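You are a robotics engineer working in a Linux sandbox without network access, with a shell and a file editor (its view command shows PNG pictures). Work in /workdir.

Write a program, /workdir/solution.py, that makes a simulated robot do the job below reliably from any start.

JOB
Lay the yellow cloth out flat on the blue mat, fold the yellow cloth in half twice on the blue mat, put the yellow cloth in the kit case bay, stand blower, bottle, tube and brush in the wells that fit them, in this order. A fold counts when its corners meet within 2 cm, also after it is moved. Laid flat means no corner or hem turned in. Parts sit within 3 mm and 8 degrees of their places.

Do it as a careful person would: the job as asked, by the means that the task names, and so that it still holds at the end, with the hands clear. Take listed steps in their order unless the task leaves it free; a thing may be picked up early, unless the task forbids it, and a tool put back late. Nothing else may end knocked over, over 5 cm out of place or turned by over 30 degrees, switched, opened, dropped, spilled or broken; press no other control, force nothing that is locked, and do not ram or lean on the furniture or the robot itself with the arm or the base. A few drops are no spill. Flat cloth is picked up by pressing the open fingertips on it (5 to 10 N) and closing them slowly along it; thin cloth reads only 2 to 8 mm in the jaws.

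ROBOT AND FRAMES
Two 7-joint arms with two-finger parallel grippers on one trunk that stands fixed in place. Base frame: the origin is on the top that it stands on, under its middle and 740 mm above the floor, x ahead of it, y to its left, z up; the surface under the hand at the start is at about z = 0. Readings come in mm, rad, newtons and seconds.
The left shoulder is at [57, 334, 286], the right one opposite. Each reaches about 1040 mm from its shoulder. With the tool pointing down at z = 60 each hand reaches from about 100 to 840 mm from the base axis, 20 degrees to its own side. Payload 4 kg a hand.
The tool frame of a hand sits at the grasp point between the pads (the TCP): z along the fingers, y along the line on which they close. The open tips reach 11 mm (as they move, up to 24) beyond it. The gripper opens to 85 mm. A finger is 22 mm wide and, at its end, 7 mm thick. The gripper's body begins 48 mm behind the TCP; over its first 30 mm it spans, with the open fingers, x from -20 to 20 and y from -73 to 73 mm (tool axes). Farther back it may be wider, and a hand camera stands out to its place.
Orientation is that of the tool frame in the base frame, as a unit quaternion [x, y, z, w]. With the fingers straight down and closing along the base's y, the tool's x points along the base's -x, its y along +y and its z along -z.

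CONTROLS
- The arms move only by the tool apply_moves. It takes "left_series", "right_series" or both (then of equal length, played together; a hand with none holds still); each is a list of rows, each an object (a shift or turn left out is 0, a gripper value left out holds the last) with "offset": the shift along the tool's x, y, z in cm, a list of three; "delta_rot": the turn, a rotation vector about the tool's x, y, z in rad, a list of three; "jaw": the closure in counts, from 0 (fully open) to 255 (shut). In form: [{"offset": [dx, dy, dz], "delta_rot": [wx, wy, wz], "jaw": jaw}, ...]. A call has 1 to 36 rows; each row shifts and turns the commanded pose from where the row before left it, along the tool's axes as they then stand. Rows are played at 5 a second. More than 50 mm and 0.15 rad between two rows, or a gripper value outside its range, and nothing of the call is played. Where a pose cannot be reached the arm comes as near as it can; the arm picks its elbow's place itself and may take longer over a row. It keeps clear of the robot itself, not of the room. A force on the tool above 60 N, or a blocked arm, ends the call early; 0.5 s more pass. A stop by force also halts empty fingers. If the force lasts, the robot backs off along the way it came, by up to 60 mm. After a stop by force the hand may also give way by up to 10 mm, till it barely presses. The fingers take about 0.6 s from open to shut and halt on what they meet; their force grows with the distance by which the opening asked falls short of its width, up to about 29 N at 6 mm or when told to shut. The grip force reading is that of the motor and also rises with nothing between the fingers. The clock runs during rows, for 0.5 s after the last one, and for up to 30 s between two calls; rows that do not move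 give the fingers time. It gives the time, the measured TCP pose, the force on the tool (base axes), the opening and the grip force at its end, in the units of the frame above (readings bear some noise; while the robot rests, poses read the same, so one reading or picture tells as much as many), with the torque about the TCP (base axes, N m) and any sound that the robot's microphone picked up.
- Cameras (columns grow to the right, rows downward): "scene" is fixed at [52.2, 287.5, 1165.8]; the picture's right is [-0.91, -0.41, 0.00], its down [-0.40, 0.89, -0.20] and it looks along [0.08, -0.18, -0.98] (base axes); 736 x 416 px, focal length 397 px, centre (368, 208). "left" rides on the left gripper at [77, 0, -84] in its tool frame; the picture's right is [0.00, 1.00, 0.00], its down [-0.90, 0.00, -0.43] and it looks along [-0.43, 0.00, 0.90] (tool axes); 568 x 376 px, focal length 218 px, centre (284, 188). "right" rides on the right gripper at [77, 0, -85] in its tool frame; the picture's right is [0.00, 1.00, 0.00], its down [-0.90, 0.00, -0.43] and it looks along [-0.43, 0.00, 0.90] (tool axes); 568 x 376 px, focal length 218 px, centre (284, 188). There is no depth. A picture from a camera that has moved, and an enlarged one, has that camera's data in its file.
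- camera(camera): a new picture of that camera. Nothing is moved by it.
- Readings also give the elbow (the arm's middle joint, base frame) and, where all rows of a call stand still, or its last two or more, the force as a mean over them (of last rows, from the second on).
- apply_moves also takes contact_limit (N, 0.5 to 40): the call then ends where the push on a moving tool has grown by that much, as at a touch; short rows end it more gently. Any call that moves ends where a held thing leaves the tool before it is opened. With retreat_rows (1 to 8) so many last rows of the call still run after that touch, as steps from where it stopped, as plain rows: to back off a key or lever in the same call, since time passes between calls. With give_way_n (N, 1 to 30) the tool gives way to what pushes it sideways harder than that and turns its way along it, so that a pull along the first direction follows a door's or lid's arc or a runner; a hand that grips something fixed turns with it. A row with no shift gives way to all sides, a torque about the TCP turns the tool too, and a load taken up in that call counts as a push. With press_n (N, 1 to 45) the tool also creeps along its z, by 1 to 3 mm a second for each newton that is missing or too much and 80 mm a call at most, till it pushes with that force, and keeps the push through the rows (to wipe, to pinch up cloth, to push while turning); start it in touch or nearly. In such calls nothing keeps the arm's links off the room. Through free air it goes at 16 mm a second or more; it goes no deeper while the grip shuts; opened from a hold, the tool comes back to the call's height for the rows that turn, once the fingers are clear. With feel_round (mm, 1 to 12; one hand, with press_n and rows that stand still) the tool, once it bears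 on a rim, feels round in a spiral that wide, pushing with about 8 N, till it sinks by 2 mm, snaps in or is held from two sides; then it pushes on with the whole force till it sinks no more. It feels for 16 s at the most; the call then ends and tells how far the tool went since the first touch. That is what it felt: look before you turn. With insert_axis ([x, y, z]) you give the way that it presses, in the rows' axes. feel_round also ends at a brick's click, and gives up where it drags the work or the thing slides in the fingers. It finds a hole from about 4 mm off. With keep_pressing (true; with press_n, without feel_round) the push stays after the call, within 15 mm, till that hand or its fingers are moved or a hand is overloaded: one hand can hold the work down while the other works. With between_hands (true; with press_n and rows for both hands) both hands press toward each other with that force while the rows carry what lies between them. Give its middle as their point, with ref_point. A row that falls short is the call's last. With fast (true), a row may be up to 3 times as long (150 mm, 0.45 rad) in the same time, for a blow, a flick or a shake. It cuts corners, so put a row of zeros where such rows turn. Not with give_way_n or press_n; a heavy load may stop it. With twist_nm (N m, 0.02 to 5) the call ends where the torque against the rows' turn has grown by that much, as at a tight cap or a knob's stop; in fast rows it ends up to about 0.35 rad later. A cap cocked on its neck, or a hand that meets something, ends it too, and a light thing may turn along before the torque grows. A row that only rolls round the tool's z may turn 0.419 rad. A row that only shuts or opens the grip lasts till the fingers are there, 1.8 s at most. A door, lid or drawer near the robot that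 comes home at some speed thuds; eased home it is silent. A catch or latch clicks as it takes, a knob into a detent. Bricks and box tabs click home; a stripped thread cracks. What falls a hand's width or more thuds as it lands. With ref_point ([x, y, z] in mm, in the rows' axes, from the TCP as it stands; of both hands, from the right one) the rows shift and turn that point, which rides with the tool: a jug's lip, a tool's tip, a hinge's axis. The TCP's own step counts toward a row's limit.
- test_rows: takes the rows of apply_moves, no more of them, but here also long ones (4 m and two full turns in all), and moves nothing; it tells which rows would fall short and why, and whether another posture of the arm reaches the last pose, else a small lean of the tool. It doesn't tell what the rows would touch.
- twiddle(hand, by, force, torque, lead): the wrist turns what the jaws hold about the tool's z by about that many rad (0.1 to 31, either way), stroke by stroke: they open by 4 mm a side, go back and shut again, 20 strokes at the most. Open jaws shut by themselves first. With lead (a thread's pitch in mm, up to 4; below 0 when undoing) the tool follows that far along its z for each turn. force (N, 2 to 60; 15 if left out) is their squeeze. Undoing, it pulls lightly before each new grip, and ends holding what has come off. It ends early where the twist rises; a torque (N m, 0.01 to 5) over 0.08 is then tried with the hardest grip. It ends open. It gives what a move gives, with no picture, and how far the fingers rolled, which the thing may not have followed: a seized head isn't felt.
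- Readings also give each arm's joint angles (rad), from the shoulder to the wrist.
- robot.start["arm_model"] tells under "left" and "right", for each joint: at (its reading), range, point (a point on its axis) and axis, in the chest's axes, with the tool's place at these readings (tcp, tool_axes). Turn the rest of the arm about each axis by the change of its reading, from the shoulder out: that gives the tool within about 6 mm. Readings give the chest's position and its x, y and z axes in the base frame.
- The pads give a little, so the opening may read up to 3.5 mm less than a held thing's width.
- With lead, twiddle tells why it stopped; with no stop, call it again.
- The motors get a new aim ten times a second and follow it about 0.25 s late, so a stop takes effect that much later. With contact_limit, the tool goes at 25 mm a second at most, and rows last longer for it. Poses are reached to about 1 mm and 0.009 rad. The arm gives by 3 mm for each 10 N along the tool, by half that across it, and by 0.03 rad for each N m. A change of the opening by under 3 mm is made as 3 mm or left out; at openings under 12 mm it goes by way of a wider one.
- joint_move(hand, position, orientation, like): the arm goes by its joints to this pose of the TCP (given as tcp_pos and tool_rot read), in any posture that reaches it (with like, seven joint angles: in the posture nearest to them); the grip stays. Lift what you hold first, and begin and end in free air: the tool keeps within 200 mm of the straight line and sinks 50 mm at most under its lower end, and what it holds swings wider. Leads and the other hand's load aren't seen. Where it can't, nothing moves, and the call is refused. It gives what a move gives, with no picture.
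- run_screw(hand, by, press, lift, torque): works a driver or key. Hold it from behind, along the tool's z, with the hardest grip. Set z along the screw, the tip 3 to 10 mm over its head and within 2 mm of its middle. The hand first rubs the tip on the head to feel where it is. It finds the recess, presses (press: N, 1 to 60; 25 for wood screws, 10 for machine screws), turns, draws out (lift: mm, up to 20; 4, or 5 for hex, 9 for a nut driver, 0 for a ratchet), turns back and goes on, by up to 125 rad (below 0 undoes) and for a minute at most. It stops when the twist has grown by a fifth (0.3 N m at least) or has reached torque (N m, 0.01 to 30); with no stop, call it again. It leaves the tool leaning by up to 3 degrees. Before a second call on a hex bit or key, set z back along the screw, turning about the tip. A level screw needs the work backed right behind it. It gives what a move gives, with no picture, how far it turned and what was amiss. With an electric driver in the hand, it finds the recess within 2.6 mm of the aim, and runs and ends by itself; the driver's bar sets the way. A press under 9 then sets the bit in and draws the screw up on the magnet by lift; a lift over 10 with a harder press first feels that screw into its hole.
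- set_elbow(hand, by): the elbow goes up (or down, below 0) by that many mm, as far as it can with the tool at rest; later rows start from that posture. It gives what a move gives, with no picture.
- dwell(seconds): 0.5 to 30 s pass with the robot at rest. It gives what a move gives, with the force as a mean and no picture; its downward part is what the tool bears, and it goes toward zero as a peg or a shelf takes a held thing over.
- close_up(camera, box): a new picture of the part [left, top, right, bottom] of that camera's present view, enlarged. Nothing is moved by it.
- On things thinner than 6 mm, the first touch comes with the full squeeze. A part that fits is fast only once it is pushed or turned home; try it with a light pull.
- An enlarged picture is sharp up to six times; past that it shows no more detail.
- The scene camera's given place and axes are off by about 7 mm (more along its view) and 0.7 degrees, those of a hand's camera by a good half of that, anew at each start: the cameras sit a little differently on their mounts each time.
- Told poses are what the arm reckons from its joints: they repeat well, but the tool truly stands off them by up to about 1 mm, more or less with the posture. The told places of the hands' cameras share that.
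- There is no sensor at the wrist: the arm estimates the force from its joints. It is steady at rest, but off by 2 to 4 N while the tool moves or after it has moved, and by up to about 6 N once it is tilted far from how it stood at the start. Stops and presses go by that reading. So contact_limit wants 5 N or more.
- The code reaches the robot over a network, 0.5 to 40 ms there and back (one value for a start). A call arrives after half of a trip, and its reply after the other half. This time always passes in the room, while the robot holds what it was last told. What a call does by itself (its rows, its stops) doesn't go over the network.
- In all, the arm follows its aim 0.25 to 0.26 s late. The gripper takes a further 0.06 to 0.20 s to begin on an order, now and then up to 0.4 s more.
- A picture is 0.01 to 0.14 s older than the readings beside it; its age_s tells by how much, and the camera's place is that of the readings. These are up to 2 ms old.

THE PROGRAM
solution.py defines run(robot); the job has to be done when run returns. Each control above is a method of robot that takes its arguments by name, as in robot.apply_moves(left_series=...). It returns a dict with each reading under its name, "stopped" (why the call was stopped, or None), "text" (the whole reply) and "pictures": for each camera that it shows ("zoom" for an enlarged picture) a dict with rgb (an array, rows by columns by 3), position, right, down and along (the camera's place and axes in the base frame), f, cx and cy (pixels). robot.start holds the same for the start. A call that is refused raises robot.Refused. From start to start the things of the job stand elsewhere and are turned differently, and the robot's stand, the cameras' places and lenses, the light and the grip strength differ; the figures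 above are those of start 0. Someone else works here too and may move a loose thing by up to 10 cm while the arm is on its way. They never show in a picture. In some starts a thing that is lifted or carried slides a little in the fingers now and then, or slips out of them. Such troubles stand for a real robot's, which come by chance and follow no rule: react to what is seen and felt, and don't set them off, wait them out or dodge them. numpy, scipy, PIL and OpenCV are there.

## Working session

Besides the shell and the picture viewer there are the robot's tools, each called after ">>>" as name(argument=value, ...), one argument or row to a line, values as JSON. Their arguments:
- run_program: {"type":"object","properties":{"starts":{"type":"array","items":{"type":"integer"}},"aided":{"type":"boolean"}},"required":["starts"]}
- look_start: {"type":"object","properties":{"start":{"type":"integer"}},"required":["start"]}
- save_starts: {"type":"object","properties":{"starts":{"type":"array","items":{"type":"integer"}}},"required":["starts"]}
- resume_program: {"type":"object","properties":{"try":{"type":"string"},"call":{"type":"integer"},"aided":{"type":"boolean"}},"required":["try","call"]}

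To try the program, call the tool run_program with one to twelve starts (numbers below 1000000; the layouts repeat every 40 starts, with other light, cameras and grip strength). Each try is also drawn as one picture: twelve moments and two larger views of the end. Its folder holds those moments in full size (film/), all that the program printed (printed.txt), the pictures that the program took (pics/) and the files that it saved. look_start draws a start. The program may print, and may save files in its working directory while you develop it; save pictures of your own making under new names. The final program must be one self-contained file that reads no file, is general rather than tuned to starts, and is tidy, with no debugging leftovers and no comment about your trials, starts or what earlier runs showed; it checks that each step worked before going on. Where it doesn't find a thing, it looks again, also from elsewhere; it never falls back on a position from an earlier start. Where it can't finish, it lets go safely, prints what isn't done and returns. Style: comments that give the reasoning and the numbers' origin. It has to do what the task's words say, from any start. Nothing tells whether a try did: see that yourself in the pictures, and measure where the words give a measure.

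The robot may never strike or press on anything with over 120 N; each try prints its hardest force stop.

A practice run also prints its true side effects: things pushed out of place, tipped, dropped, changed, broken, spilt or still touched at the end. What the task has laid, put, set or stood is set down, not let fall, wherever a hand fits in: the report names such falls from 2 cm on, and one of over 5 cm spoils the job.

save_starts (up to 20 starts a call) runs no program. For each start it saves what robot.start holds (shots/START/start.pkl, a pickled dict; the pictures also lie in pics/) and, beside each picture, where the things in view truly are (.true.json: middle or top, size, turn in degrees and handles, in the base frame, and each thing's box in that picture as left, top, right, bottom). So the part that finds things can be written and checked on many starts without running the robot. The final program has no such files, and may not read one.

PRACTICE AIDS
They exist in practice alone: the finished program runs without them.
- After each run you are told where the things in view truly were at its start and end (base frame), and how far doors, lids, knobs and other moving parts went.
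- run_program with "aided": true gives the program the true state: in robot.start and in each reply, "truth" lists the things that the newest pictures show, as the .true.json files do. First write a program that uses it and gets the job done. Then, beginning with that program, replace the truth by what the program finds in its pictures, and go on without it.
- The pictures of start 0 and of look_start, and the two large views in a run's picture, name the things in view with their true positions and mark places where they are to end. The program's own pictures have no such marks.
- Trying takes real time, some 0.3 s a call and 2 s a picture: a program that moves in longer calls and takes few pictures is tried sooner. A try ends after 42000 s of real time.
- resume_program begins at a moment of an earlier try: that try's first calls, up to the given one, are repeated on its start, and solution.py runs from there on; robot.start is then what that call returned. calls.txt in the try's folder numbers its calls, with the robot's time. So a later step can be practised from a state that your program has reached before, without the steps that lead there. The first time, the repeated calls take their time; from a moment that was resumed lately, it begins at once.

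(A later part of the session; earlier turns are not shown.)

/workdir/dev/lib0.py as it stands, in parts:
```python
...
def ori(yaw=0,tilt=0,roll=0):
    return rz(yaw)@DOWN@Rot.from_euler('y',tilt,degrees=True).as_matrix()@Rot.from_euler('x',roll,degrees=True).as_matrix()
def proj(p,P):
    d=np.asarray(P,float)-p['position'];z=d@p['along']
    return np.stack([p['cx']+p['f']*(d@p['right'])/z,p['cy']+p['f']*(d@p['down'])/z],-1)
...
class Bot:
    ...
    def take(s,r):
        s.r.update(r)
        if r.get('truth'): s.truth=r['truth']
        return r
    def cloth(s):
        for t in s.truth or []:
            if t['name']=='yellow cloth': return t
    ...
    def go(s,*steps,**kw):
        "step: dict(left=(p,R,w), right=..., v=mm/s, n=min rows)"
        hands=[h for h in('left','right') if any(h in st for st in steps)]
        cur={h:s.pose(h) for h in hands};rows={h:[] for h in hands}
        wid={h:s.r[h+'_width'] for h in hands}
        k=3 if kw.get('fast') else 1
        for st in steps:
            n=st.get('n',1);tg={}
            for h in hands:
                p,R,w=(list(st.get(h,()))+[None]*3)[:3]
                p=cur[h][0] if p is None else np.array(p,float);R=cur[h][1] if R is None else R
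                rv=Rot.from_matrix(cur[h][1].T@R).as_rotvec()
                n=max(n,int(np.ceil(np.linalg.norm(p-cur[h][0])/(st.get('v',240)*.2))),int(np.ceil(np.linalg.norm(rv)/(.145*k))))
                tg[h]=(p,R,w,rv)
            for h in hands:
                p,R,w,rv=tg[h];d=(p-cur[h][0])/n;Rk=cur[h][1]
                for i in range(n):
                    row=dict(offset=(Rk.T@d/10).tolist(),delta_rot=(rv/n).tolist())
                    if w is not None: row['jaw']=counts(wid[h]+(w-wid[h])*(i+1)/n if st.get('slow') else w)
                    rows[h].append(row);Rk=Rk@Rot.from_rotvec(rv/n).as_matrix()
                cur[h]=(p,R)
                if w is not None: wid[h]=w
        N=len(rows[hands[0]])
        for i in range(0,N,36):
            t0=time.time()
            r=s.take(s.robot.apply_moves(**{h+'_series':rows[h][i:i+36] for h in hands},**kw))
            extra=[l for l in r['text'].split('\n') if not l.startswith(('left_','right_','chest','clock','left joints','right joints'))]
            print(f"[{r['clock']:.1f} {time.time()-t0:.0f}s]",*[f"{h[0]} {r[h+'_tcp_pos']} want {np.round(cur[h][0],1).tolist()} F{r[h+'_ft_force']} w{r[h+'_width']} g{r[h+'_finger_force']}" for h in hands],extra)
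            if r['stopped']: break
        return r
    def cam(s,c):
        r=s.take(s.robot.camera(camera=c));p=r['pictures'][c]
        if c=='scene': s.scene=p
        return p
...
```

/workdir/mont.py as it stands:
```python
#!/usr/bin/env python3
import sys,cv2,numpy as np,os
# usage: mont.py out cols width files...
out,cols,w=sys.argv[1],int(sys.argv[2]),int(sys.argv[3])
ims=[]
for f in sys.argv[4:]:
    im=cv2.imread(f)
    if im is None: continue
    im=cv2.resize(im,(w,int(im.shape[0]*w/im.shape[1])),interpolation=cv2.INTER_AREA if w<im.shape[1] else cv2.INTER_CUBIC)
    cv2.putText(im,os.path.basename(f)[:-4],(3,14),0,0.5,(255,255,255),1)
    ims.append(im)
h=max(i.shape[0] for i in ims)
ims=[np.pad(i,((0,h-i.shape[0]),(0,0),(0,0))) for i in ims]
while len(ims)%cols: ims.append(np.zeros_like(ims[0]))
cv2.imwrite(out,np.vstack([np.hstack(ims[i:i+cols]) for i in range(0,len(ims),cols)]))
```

View /workdir/pics/a.png

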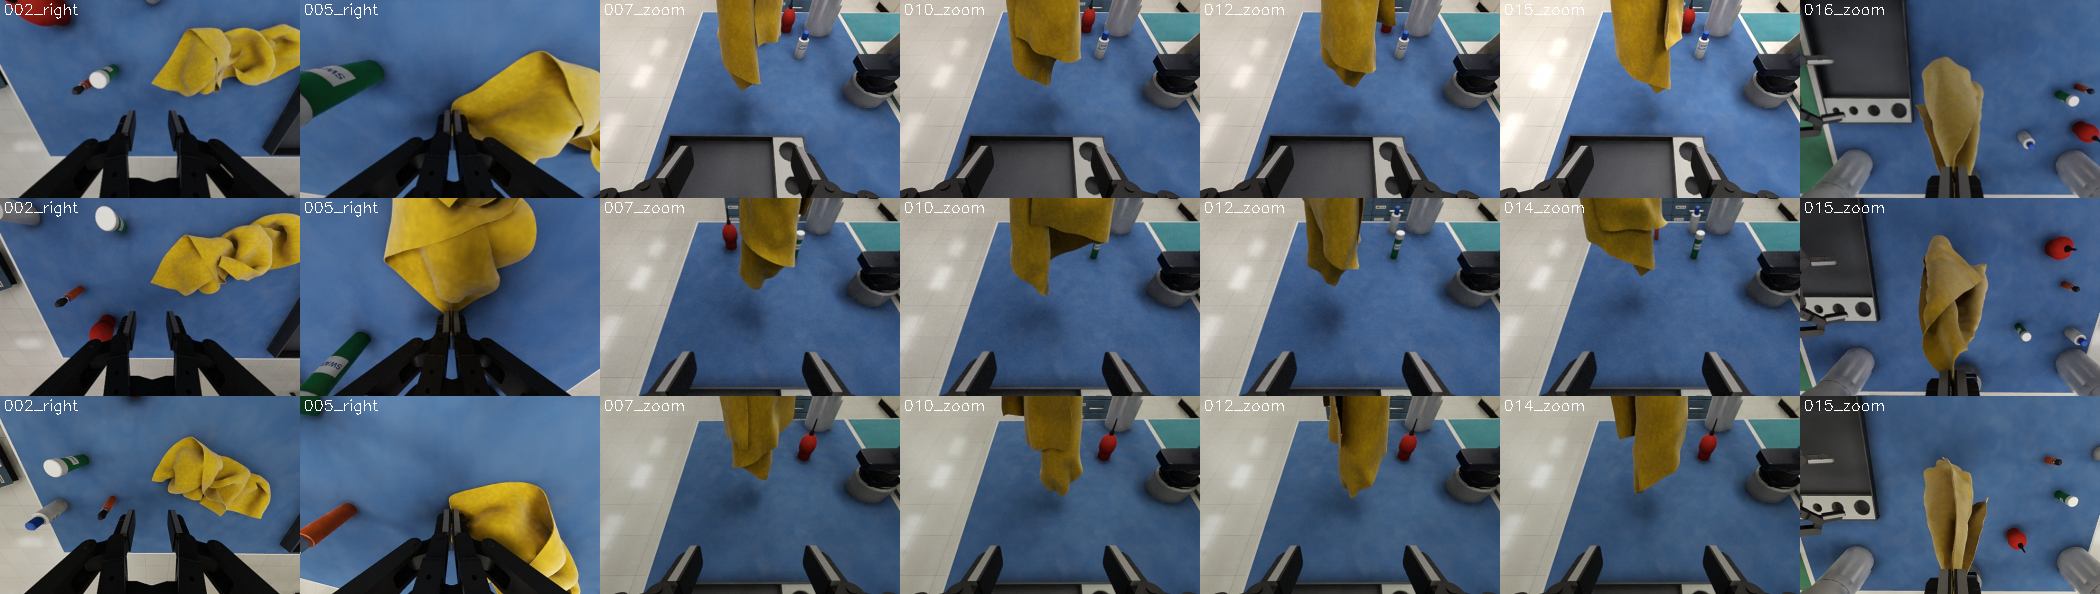

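```bash
cd /workdir/dev && cat >> lib0.py <<'E'
def cloth_mask(rgb):
    r,g,b=[rgb[...,i].astype(float) for i in range(3)]
    m=((g-b>.2*g+5)&(r>.8*g)&(r<1.5*g)).astype(np.uint8)
    return m
def biggest(m):
    n,l,st,_=cv2.connectedComponentsWithStats(m)
    return (l==1+np.argmax(st[1:,4])).astype(np.uint8)
def back(p,uv,z):
    uv=np.asarray(uv,float)
    d=p['along']+((uv[...,:1]-p['cx'])*p['right']+(uv[...,1:]-p['cy'])*p['down'])/p['f']
    return p['position']+d*((z-p['position'][2])/d[...,2:])
def plan(p,z=1):
    x,y=np.mgrid[0:560,-300:480]
    m=proj(p,np.stack([x,y,0*x+z],-1)).astype(np.float32)-.5
    return cv2.remap(p['rgb'],m[...,0],m[...,1],cv2.INTER_LINEAR)
def look(b,yc,first=()):
    b.go(*first,dict(left=([470,yc+140,320],ori(0,25),85),right=([470,yc-140,320],ori(0,25),85)))
    pics=[b.take(b.robot.close_up(camera=h,box=bx))['pictures']['zoom'] for h,bx in(('left',[20,0,400,252]),('right',[168,0,548,252]))]
    print('   cloth',{k:v for k,v in b.cloth().items() if k in('own_corners','top_z','lies_open')})
    m=biggest(cloth_mask(plan(pics[0]))&cloth_mask(plan(pics[1])))
    return np.argwhere(m)+[0,-300]
E
cat > e3.py <<'E'
def run(robot):
    b=Bot(robot);print(time.strftime('%X'))
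    case=[t for t in b.truth if t['name']=='kit case'][0]['centre'];yc=case[1]-320;xf=case[0]+150
    P=look(b,yc)
    q={};yaw={}
    for h,sg in(('left',1),('right',-1)):
        p=P[np.argmax(sg*P[:,1])]
        near=P[np.linalg.norm(P-p,axis=1)<35];d=near.mean(0)-p;d/=np.linalg.norm(d)
        yaw[h]=(np.degrees(np.arctan2(d[1],d[0])))%180-90
        if h=='left': yaw[h]=max(yaw[h],-15)
        q[h]=p+d*10
    print(q,yaw)
    H=('left','right')
    b.go({h:([*q[h],110],ori(yaw[h]),40) for h in H},{h:([*q[h],34],) for h in H},dict({h:([*q[h],23.5],) for h in H},v=30),dict({h:([*q[h],24],None,0) for h in H},n=5,slow=True))
    def at(d,x=250,z=380): return dict(left=([x,yc+d/2,z],ori(0)),right=([x,yc-d/2,z],ori(0)))
    d=np.linalg.norm(q['left']-q['right'])
    b.go(dict(at(d-10),v=200))
    f0=None
    while d<480:
        b.go(dict(at(d),v=50));f=(b.r['right_ft_force'][1]-b.r['left_ft_force'][1])/2
        if f0 is None: f0=f
        print('d',round(d),'pull',round(f-f0,2))
        b.cam('right')
        if f-f0>2.5: break
        d+=20
    d-=25
    b.go(at(d,120,340),dict(at(d,170,270),v=150),dict(at(d,xf-30,50),v=150),dict(at(d,xf,30),v=100),dict(left=(None,None,50),right=(None,None,50),n=2))
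    look(b,yc,[at(d,xf,90)])
    print(time.strftime('%X'))
E
cat lib0.py e3.py > ../solution.py; sed -i 's/^            print(f"\[{r/            if extra or VERB: print(f"[{r/; s/^DOWN=/VERB=0\nDOWN=/' lib0.py; cat lib0.py e3.py > ../solution.py; sed -i "s/print('d',round(d),'pull',round(f-f0,2))/print('d',round(d),'pull',round(f-f0,2),b.r['left_ft_force'][1],b.r['right_ft_force'][1],b.r['left_width'],b.r['right_width'],end=' | ')/" ../solution.py
```

```text
(no output)
```

>>> run_program(
  starts=[6,18,20,9,19,14],
  aided=true,
)

```text
start 6: the program ran to its end; ended at 30 s after 25 calls; force stops 0; side effects: none; picture: runs/006_start6/film.png
truly, at the start (base frame, mm): yellow cloth middle [315.0, 42.0, 19.0], its own corners [[336.0, -80.0, 13.0], [301.0, 7.0, 1.0], [380.0, 123.0, 1.0], [253.0, 9.0, 11.0]], 22% lying open; blue mat top [235.0, 60.0, 0.0], turned 90.0 degrees; kit case bay top [377.0, 360.0, 4.0], turned 90.0 degrees; air blower middle [221.0, -201.0, 58.0], turned -140.0 degrees; lens fluid bottle middle [385.0, -224.0, 40.0], turned -7.0 degrees; swab tube middle [321.0, -176.0, 40.0], turned 85.0 degrees; lens brush middle [290.0, -248.0, 37.0], turned 128.0 degrees; kit case middle [345.0, 360.0, 14.0], turned 90.0 degrees
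truly, at the end (base frame, mm): yellow cloth middle [457.0, 55.0, 4.0], its own corners [[497.0, -143.0, 14.0], [306.0, 21.0, 8.0], [515.0, 233.0, 2.0], [379.0, 91.0, 3.0]], 49% lying open; blue mat top [235.0, 60.0, 0.0], turned 90.0 degrees; kit case bay top [376.0, 364.0, 4.0], turned 91.0 degrees; air blower middle [221.0, -201.0, 58.0], turned -140.0 degrees; lens fluid bottle middle [385.0, -224.0, 40.0], turned -7.0 degrees; swab tube middle [321.0, -176.0, 40.0], turned 85.0 degrees; lens brush middle [290.0, -248.0, 37.0], turned 128.0 degrees; kit case middle [344.0, 363.0, 14.0], turned 91.0 degrees
16:28:53
   cloth {'top_z': 63.0, 'own_corners': [[336.0, -80.0, 13.0], [301.0, 7.0, 1.0], [380.0, 123.0, 1.0], [253.0, 9.0, 11.0]], 'lies_open': 0.22}
{'left': array([340.59972663, 153.29233871]), 'right': array([320.53370993, -67.05280753])} {'left': np.float64(-13.88815382379002), 'right': np.float64(26.527609344448848)}
d 221 pull 0.0 -1.4 3.1 2.8 2.0 | d 241 pull -0.75 -1.2 1.8 2.8 2.0 | d 261 pull -0.15 -1.6 2.6 2.8 2.0 | d 281 pull -0.85 -1.0 1.8 2.8 2.0 | d 301 pull -0.15 -1.8 2.4 2.8 2.0 | d 321 pull 0.0 -2.5 2.0 2.8 2.0 | d 341 pull 0.5 -2.5 3.0 2.8 2.0 | d 361 pull 3.5 -5.9 5.6 3.2 2.0 |    cloth {'top_z': 25.0, 'own_corners': [[497.0, -143.0, 14.0], [306.0, 21.0, 8.0], [515.0, 233.0, 2.0], [379.0, 91.0, 3.0]], 'lies_open': 0.49}
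16:34:40

start 18: the program ran to its end; ended at 30 s after 35 calls; force stops 0; side effects: none; picture: runs/006_start18/film.png
truly, at the start (base frame, mm): yellow cloth middle [199.0, 33.0, 16.0], its own corners [[263.0, -73.0, 18.0], [191.0, -13.0, 6.0], [246.0, 148.0, 3.0], [133.0, -23.0, 1.0]], 27% lying open; blue mat top [185.0, 60.0, 0.0], turned 90.0 degrees; kit case bay top [327.0, 360.0, 4.0], turned 90.0 degrees; air blower middle [220.0, -304.0, 58.0], turned -134.0 degrees; lens fluid bottle middle [309.0, -195.0, 40.0], turned 100.0 degrees; swab tube middle [293.0, -273.0, 40.0], turned 168.0 degrees; lens brush middle [365.0, -194.0, 37.0], turned 74.0 degrees; kit case middle [295.0, 360.0, 14.0], turned 90.0 degrees
truly, at the end (base frame, mm): yellow cloth middle [199.0, 33.0, 16.0], its own corners [[263.0, -73.0, 18.0], [191.0, -13.0, 6.0], [246.0, 148.0, 3.0], [133.0, -23.0, 1.0]], 27% lying open; blue mat top [185.0, 60.0, 0.0], turned 90.0 degrees; kit case bay top [353.0, 371.0, 4.0], turned 93.0 degrees; air blower middle [220.0, -304.0, 58.0], turned -134.0 degrees; lens fluid bottle middle [309.0, -195.0, 40.0], turned 100.0 degrees; swab tube middle [293.0, -273.0, 40.0], turned 168.0 degrees; lens brush middle [365.0, -194.0, 37.0], turned 74.0 degrees; kit case middle [321.0, 369.0, 14.0], turned 93.0 degrees
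truly, parts that move: brown shipping box lid flap turns from 90 (shut) to 0 (open) degrees: 0 at the start, 0 to 0 on the way, 0 at the end
16:28:51
   cloth {'top_z': 56.0, 'own_corners': [[263.0, -73.0, 18.0], [191.0, -13.0, 6.0], [246.0, 148.0, 3.0], [133.0, -23.0, 1.0]], 'lies_open': 0.27}
{'left': array([154.66825057, 165.02235292]), 'right': array([228.77059993, -60.07585896])} {'left': np.float64(3.8316491138233175), 'right': np.float64(7.0618092967294075)}
[4.3 6s] l [160.9, 166.8, 114.4] want [154.7, 165.0, 24.0] F[-1.7, 1.2, 0.1] w39.7 g0.0 r [228.1, -59.7, 110.3] want [228.8, -60.1, 24.0] F[-0.3, 0.4, 0.3] w40.3 g0.1 ['left hand out of reach, approached as far as the arm can: row 8 (row 8: joint 4 at its end (1 is at the shoulder); short by 8.0 mm and 0.017 rad)']
d 237 pull 0.0 1.7 0.5 39.7 40.3 | d 257 pull -0.2 1.6 0.0 39.7 40.3 | d 277 pull 1.15 -0.4 0.7 39.7 40.3 | d 297 pull 0.5 0.1 -0.1 39.7 40.3 | d 317 pull 0.6 1.2 1.2 39.7 40.3 | d 337 pull 0.55 1.5 1.4 39.7 40.3 | d 357 pull 0.35 1.3 0.8 39.7 40.3 | d 377 pull 0.3 1.0 0.4 39.7 40.3 | d 397 pull 1.3 0.3 1.7 39.7 40.3 | d 417 pull 0.75 0.2 0.5 39.7 40.3 | d 437 pull 0.8 0.5 0.9 39.7 40.3 | d 457 pull -0.2 1.7 0.1 39.7 40.3 | d 477 pull 0.8 0.8 1.2 39.7 40.3 |    cloth {'top_z': 56.0, 'own_corners': [[263.0, -73.0, 18.0], [191.0, -13.0, 6.0], [246.0, 148.0, 3.0], [133.0, -23.0, 1.0]], 'lies_open': 0.27}
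16:30:11

start 20: the program ran to its end; ended at 27 s after 27 calls; force stops 0; side effects: none; picture: runs/006_start20/film.png
truly, at the start (base frame, mm): yellow cloth middle [283.0, 7.0, 20.0], its own corners [[276.0, -119.0, 11.0], [251.0, -23.0, 7.0], [356.0, 127.0, 3.0], [249.0, -24.0, 64.0]], 21% lying open; blue mat top [235.0, 60.0, 0.0], turned 90.0 degrees; kit case bay top [377.0, 360.0, 4.0], turned 90.0 degrees; air blower middle [337.0, -204.0, 58.0], turned 3.0 degrees; lens fluid bottle middle [212.0, -262.0, 40.0], turned -123.0 degrees; swab tube middle [339.0, -299.0, 40.0], turned -65.0 degrees; lens brush middle [266.0, -268.0, 37.0], turned 57.0 degrees; kit case middle [345.0, 360.0, 14.0], turned 90.0 degrees
truly, at the end (base frame, mm): yellow cloth middle [459.0, 58.0, 5.0], its own corners [[551.0, -140.0, 4.0], [332.0, 57.0, 6.0], [475.0, 254.0, 3.0], [327.0, 41.0, 2.0]], 42% lying open; blue mat top [235.0, 60.0, 0.0], turned 90.0 degrees; kit case bay top [374.0, 374.0, 4.0], turned 93.0 degrees; air blower middle [337.0, -204.0, 58.0], turned 3.0 degrees; lens fluid bottle middle [212.0, -262.0, 40.0], turned -123.0 degrees; swab tube middle [339.0, -299.0, 40.0], turned -65.0 degrees; lens brush middle [266.0, -268.0, 37.0], turned 57.0 degrees; kit case middle [342.0, 372.0, 14.0], turned 93.0 degrees
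16:28:55
   cloth {'top_z': 69.0, 'own_corners': [[276.0, -119.0, 11.0], [251.0, -23.0, 7.0], [356.0, 127.0, 3.0], [249.0, -24.0, 64.0]], 'lies_open': 0.21}
{'left': array([325.56692357, 121.6077699 ]), 'right': array([ 269.09424049, -109.04110449])} {'left': -15, 'right': np.float64(5.196741996196991)}
d 237 pull 0.0 0.3 0.0 2.0 1.7 | d 257 pull 0.9 -1.1 0.4 2.0 1.7 | d 277 pull 0.95 -1.7 -0.1 2.0 1.7 | d 297 pull 1.6 -2.2 0.7 2.0 1.7 | d 317 pull 0.55 -0.5 0.3 2.0 1.7 | d 337 pull 0.55 -1.3 -0.5 2.0 1.7 | d 357 pull 1.0 -1.0 0.7 2.0 1.7 | d 377 pull 0.95 -0.7 0.9 2.0 1.7 | d 397 pull 2.95 -3.4 2.2 2.3 1.7 |    cloth {'top_z': 37.0, 'own_corners': [[551.0, -140.0, 4.0], [332.0, 57.0, 6.0], [475.0, 254.0, 3.0], [327.0, 41.0, 2.0]], 'lies_open': 0.42}
16:33:22

start 9: the program ran to its end; ended at 34 s after 35 calls; force stops 0; side effects: none; picture: runs/006_start9/film.png
truly, at the start (base frame, mm): yellow cloth middle [304.0, 16.0, 18.0], its own corners [[306.0, -109.0, 1.0], [266.0, -16.0, 11.0], [333.0, 63.0, 2.0], [362.0, 23.0, 50.0]], 22% lying open; blue mat top [235.0, 60.0, 0.0], turned 90.0 degrees; kit case bay top [377.0, 360.0, 4.0], turned 90.0 degrees; air blower middle [147.0, -138.0, 58.0], turned 155.0 degrees; lens fluid bottle middle [365.0, -323.0, 40.0], turned 116.0 degrees; swab tube middle [263.0, -244.0, 40.0], turned -110.0 degrees; lens brush middle [350.0, -198.0, 37.0], turned 56.0 degrees; kit case middle [345.0, 360.0, 14.0], turned 90.0 degrees
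truly, at the end (base frame, mm): yellow cloth middle [377.0, 242.0, 24.0], its own corners [[205.0, 257.0, 29.0], [244.0, 273.0, 24.0], [475.0, 315.0, 5.0], [409.0, 139.0, 1.0]], 35% lying open; blue mat top [235.0, 60.0, 0.0], turned 90.0 degrees; kit case bay top [400.0, 345.0, 4.0], turned 88.0 degrees; air blower middle [147.0, -138.0, 58.0], turned 155.0 degrees; lens fluid bottle middle [365.0, -323.0, 40.0], turned 116.0 degrees; swab tube middle [263.0, -244.0, 40.0], turned -110.0 degrees; lens brush middle [350.0, -198.0, 37.0], turned 56.0 degrees; kit case middle [368.0, 346.0, 14.0], turned 88.0 degrees
truly, parts that move: brown shipping box lid flap turns from 90 (shut) to 0 (open) degrees: 0 at the start, 0 to 0 on the way, 0 at the end
16:28:51
   cloth {'top_z': 66.0, 'own_corners': [[306.0, -109.0, 1.0], [266.0, -16.0, 11.0], [333.0, 63.0, 2.0], [362.0, 23.0, 50.0]], 'lies_open': 0.22}
{'left': array([334.79228304, 124.03143503]), 'right': array([298.04055102, -94.31646006])} {'left': np.float64(4.544209999885993), 'right': np.float64(29.732077294135607)}
d 221 pull 0.0 0.3 -0.9 2.1 0.0 | d 241 pull 0.55 -0.7 -0.8 2.1 0.0 | d 261 pull 0.85 -0.7 -0.2 2.1 0.0 | d 281 pull 0.7 0.0 0.2 2.1 0.0 | d 301 pull 1.35 -0.2 1.3 2.1 0.0 | d 321 pull 1.6 -0.8 1.2 2.1 0.0 | d 341 pull 1.4 -1.5 0.1 2.1 0.0 | d 361 pull 0.9 -0.9 -0.3 2.1 0.0 | d 381 pull 0.25 -0.2 -0.9 2.1 0.0 | d 401 pull 0.0 -0.3 -1.5 2.1 0.0 | d 421 pull 0.85 0.5 1.0 2.1 0.0 | d 441 pull 0.95 -0.1 0.6 2.1 0.0 | d 461 pull 0.65 -0.9 -0.8 2.1 0.0 |    cloth {'top_z': 55.0, 'own_corners': [[205.0, 257.0, 29.0], [244.0, 273.0, 24.0], [475.0, 315.0, 5.0], [409.0, 139.0, 1.0]], 'lies_open': 0.35}
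16:35:44

start 19: the program ran to its end; ended at 25 s after 31 calls; force stops 0; side effects: none; picture: runs/006_start19/film.png
truly, at the start (base frame, mm): yellow cloth middle [232.0, 46.0, 17.0], its own corners [[283.0, -97.0, 1.0], [231.0, 4.0, 1.0], [234.0, 138.0, 1.0], [238.0, 13.0, 49.0]], 24% lying open; blue mat top [235.0, 60.0, 0.0], turned 90.0 degrees; kit case bay top [377.0, 360.0, 4.0], turned 90.0 degrees; air blower middle [385.0, -205.0, 58.0], turned -162.0 degrees; lens fluid bottle middle [161.0, -302.0, 40.0], turned -24.0 degrees; swab tube middle [178.0, -149.0, 40.0], turned -163.0 degrees; lens brush middle [298.0, -253.0, 37.0], turned 70.0 degrees; kit case middle [345.0, 360.0, 14.0], turned 90.0 degrees
truly, at the end (base frame, mm): yellow cloth middle [232.0, 46.0, 17.0], its own corners [[283.0, -97.0, 1.0], [231.0, 4.0, 1.0], [234.0, 138.0, 1.0], [238.0, 13.0, 49.0]], 24% lying open; blue mat top [235.0, 60.0, 0.0], turned 90.0 degrees; kit case bay top [400.0, 374.0, 4.0], turned 94.0 degrees; air blower middle [385.0, -205.0, 58.0], turned -162.0 degrees; lens fluid bottle middle [161.0, -302.0, 40.0], turned -24.0 degrees; swab tube middle [178.0, -149.0, 40.0], turned -163.0 degrees; lens brush middle [298.0, -253.0, 37.0], turned 70.0 degrees; kit case middle [368.0, 372.0, 14.0], turned 94.0 degrees
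truly, parts that move: brown shipping box lid flap turns from 90 (shut) to 0 (open) degrees: 0 at the start, 0 to 0 on the way, 0 at the end
16:28:54
   cloth {'top_z': 58.0, 'own_corners': [[283.0, -97.0, 1.0], [231.0, 4.0, 1.0], [234.0, 138.0, 1.0], [238.0, 13.0, 49.0]], 'lies_open': 0.24}
{'left': array([186.94074059, 166.04434798]), 'right': array([275.80231979, -84.52504136])} {'left': np.float64(5.398028598414186), 'right': np.float64(18.648896366313323)}
[4.7 7s] l [187.4, 165.7, 88.7] want [186.9, 166.0, 24.0] F[0.9, -0.1, 2.2] w39.9 g0.1 r [274.6, -86.0, 73.0] want [275.8, -84.5, 24.0] F[0.1, 0.8, -0.2] w40.7 g0.2 ['left hand out of reach, approached as far as the arm can: row 9 (row 9: joint 4 at its end (1 is at the shoulder); short by 17.0 mm and 0.0 rad)']
d 266 pull 0.0 -0.6 0.4 39.9 40.7 | d 286 pull 0.35 -1.2 0.5 39.9 40.7 | d 306 pull 0.1 -1.0 0.2 39.9 40.7 | d 326 pull 0.45 -1.8 0.1 39.9 40.7 | d 346 pull 0.75 -2.0 0.5 39.9 40.7 | d 366 pull 1.1 -1.6 1.6 39.9 40.7 | d 386 pull 1.0 -1.5 1.5 39.9 40.7 | d 406 pull 1.3 -1.9 1.7 39.9 40.7 | d 426 pull 1.1 -1.3 1.9 39.9 40.7 | d 446 pull 0.75 -1.4 1.1 39.9 40.7 | d 466 pull 0.65 -1.3 1.0 39.7 40.7 |    cloth {'top_z': 58.0, 'own_corners': [[283.0, -97.0, 1.0], [231.0, 4.0, 1.0], [234.0, 138.0, 1.0], [238.0, 13.0, 49.0]], 'lies_open': 0.24}
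16:30:02

start 14: the program ran to its end; ended at 29 s after 19 calls; force stops 0; side effects: none; picture: runs/006_start14/film.png
truly, at the start (base frame, mm): yellow cloth middle [241.0, 30.0, 20.0], its own corners [[245.0, -88.0, 1.0], [227.0, 0.0, 11.0], [276.0, 157.0, 1.0], [225.0, 10.0, 47.0]], 19% lying open; blue mat top [235.0, 60.0, 0.0], turned 90.0 degrees; kit case bay top [377.0, 360.0, 4.0], turned 90.0 degrees; air blower middle [390.0, -135.0, 58.0], turned 34.0 degrees; lens fluid bottle middle [441.0, -220.0, 40.0], turned 33.0 degrees; swab tube middle [324.0, -277.0, 40.0], turned 137.0 degrees; lens brush middle [232.0, -165.0, 37.0], turned 56.0 degrees; kit case middle [345.0, 360.0, 14.0], turned 90.0 degrees
truly, at the end (base frame, mm): yellow cloth middle [471.0, 29.0, 6.0], its own corners [[487.0, -134.0, 13.0], [330.0, -17.0, 8.0], [533.0, 171.0, 7.0], [399.0, 4.0, 1.0]], 39% lying open; blue mat top [235.0, 60.0, 0.0], turned 90.0 degrees; kit case bay top [377.0, 360.0, 4.0], turned 90.0 degrees; air blower middle [390.0, -135.0, 58.0], turned 34.0 degrees; lens fluid bottle middle [441.0, -220.0, 40.0], turned 33.0 degrees; swab tube middle [324.0, -277.0, 40.0], turned 137.0 degrees; lens brush middle [232.0, -165.0, 37.0], turned 56.0 degrees; kit case middle [345.0, 360.0, 14.0], turned 90.0 degrees
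16:28:51
   cloth {'top_z': 71.0, 'own_corners': [[245.0, -88.0, 1.0], [227.0, 0.0, 11.0], [276.0, 157.0, 1.0], [225.0, 10.0, 47.0]], 'lies_open': 0.19}
{'left': array([237.56807107, 167.33537321]), 'right': array([236.28159159, -73.14875274])} {'left': np.float64(14.88069116612732), 'right': np.float64(9.894866721151814)}
d 240 pull 0.0 -1.2 -0.6 2.3 2.7 | d 260 pull 0.45 -0.6 0.9 2.3 2.7 | d 280 pull -0.3 -0.7 -0.7 2.3 2.7 | d 300 pull 0.7 -2.0 0.0 2.3 2.7 | d 320 pull 2.8 -3.1 3.1 2.3 2.7 |    cloth {'top_z': 26.0, 'own_corners': [[487.0, -134.0, 13.0], [330.0, -17.0, 8.0], [533.0, 171.0, 7.0], [399.0, 4.0, 1.0]], 'lies_open': 0.39}
16:34:55
```

```bash
cd /workdir; ./mont.py pics/a.png 5 380 $(for d in $(ls -d runs/006*); do ls $d/pics/*.png | tail -5; done)
```

```text
(no output)
```

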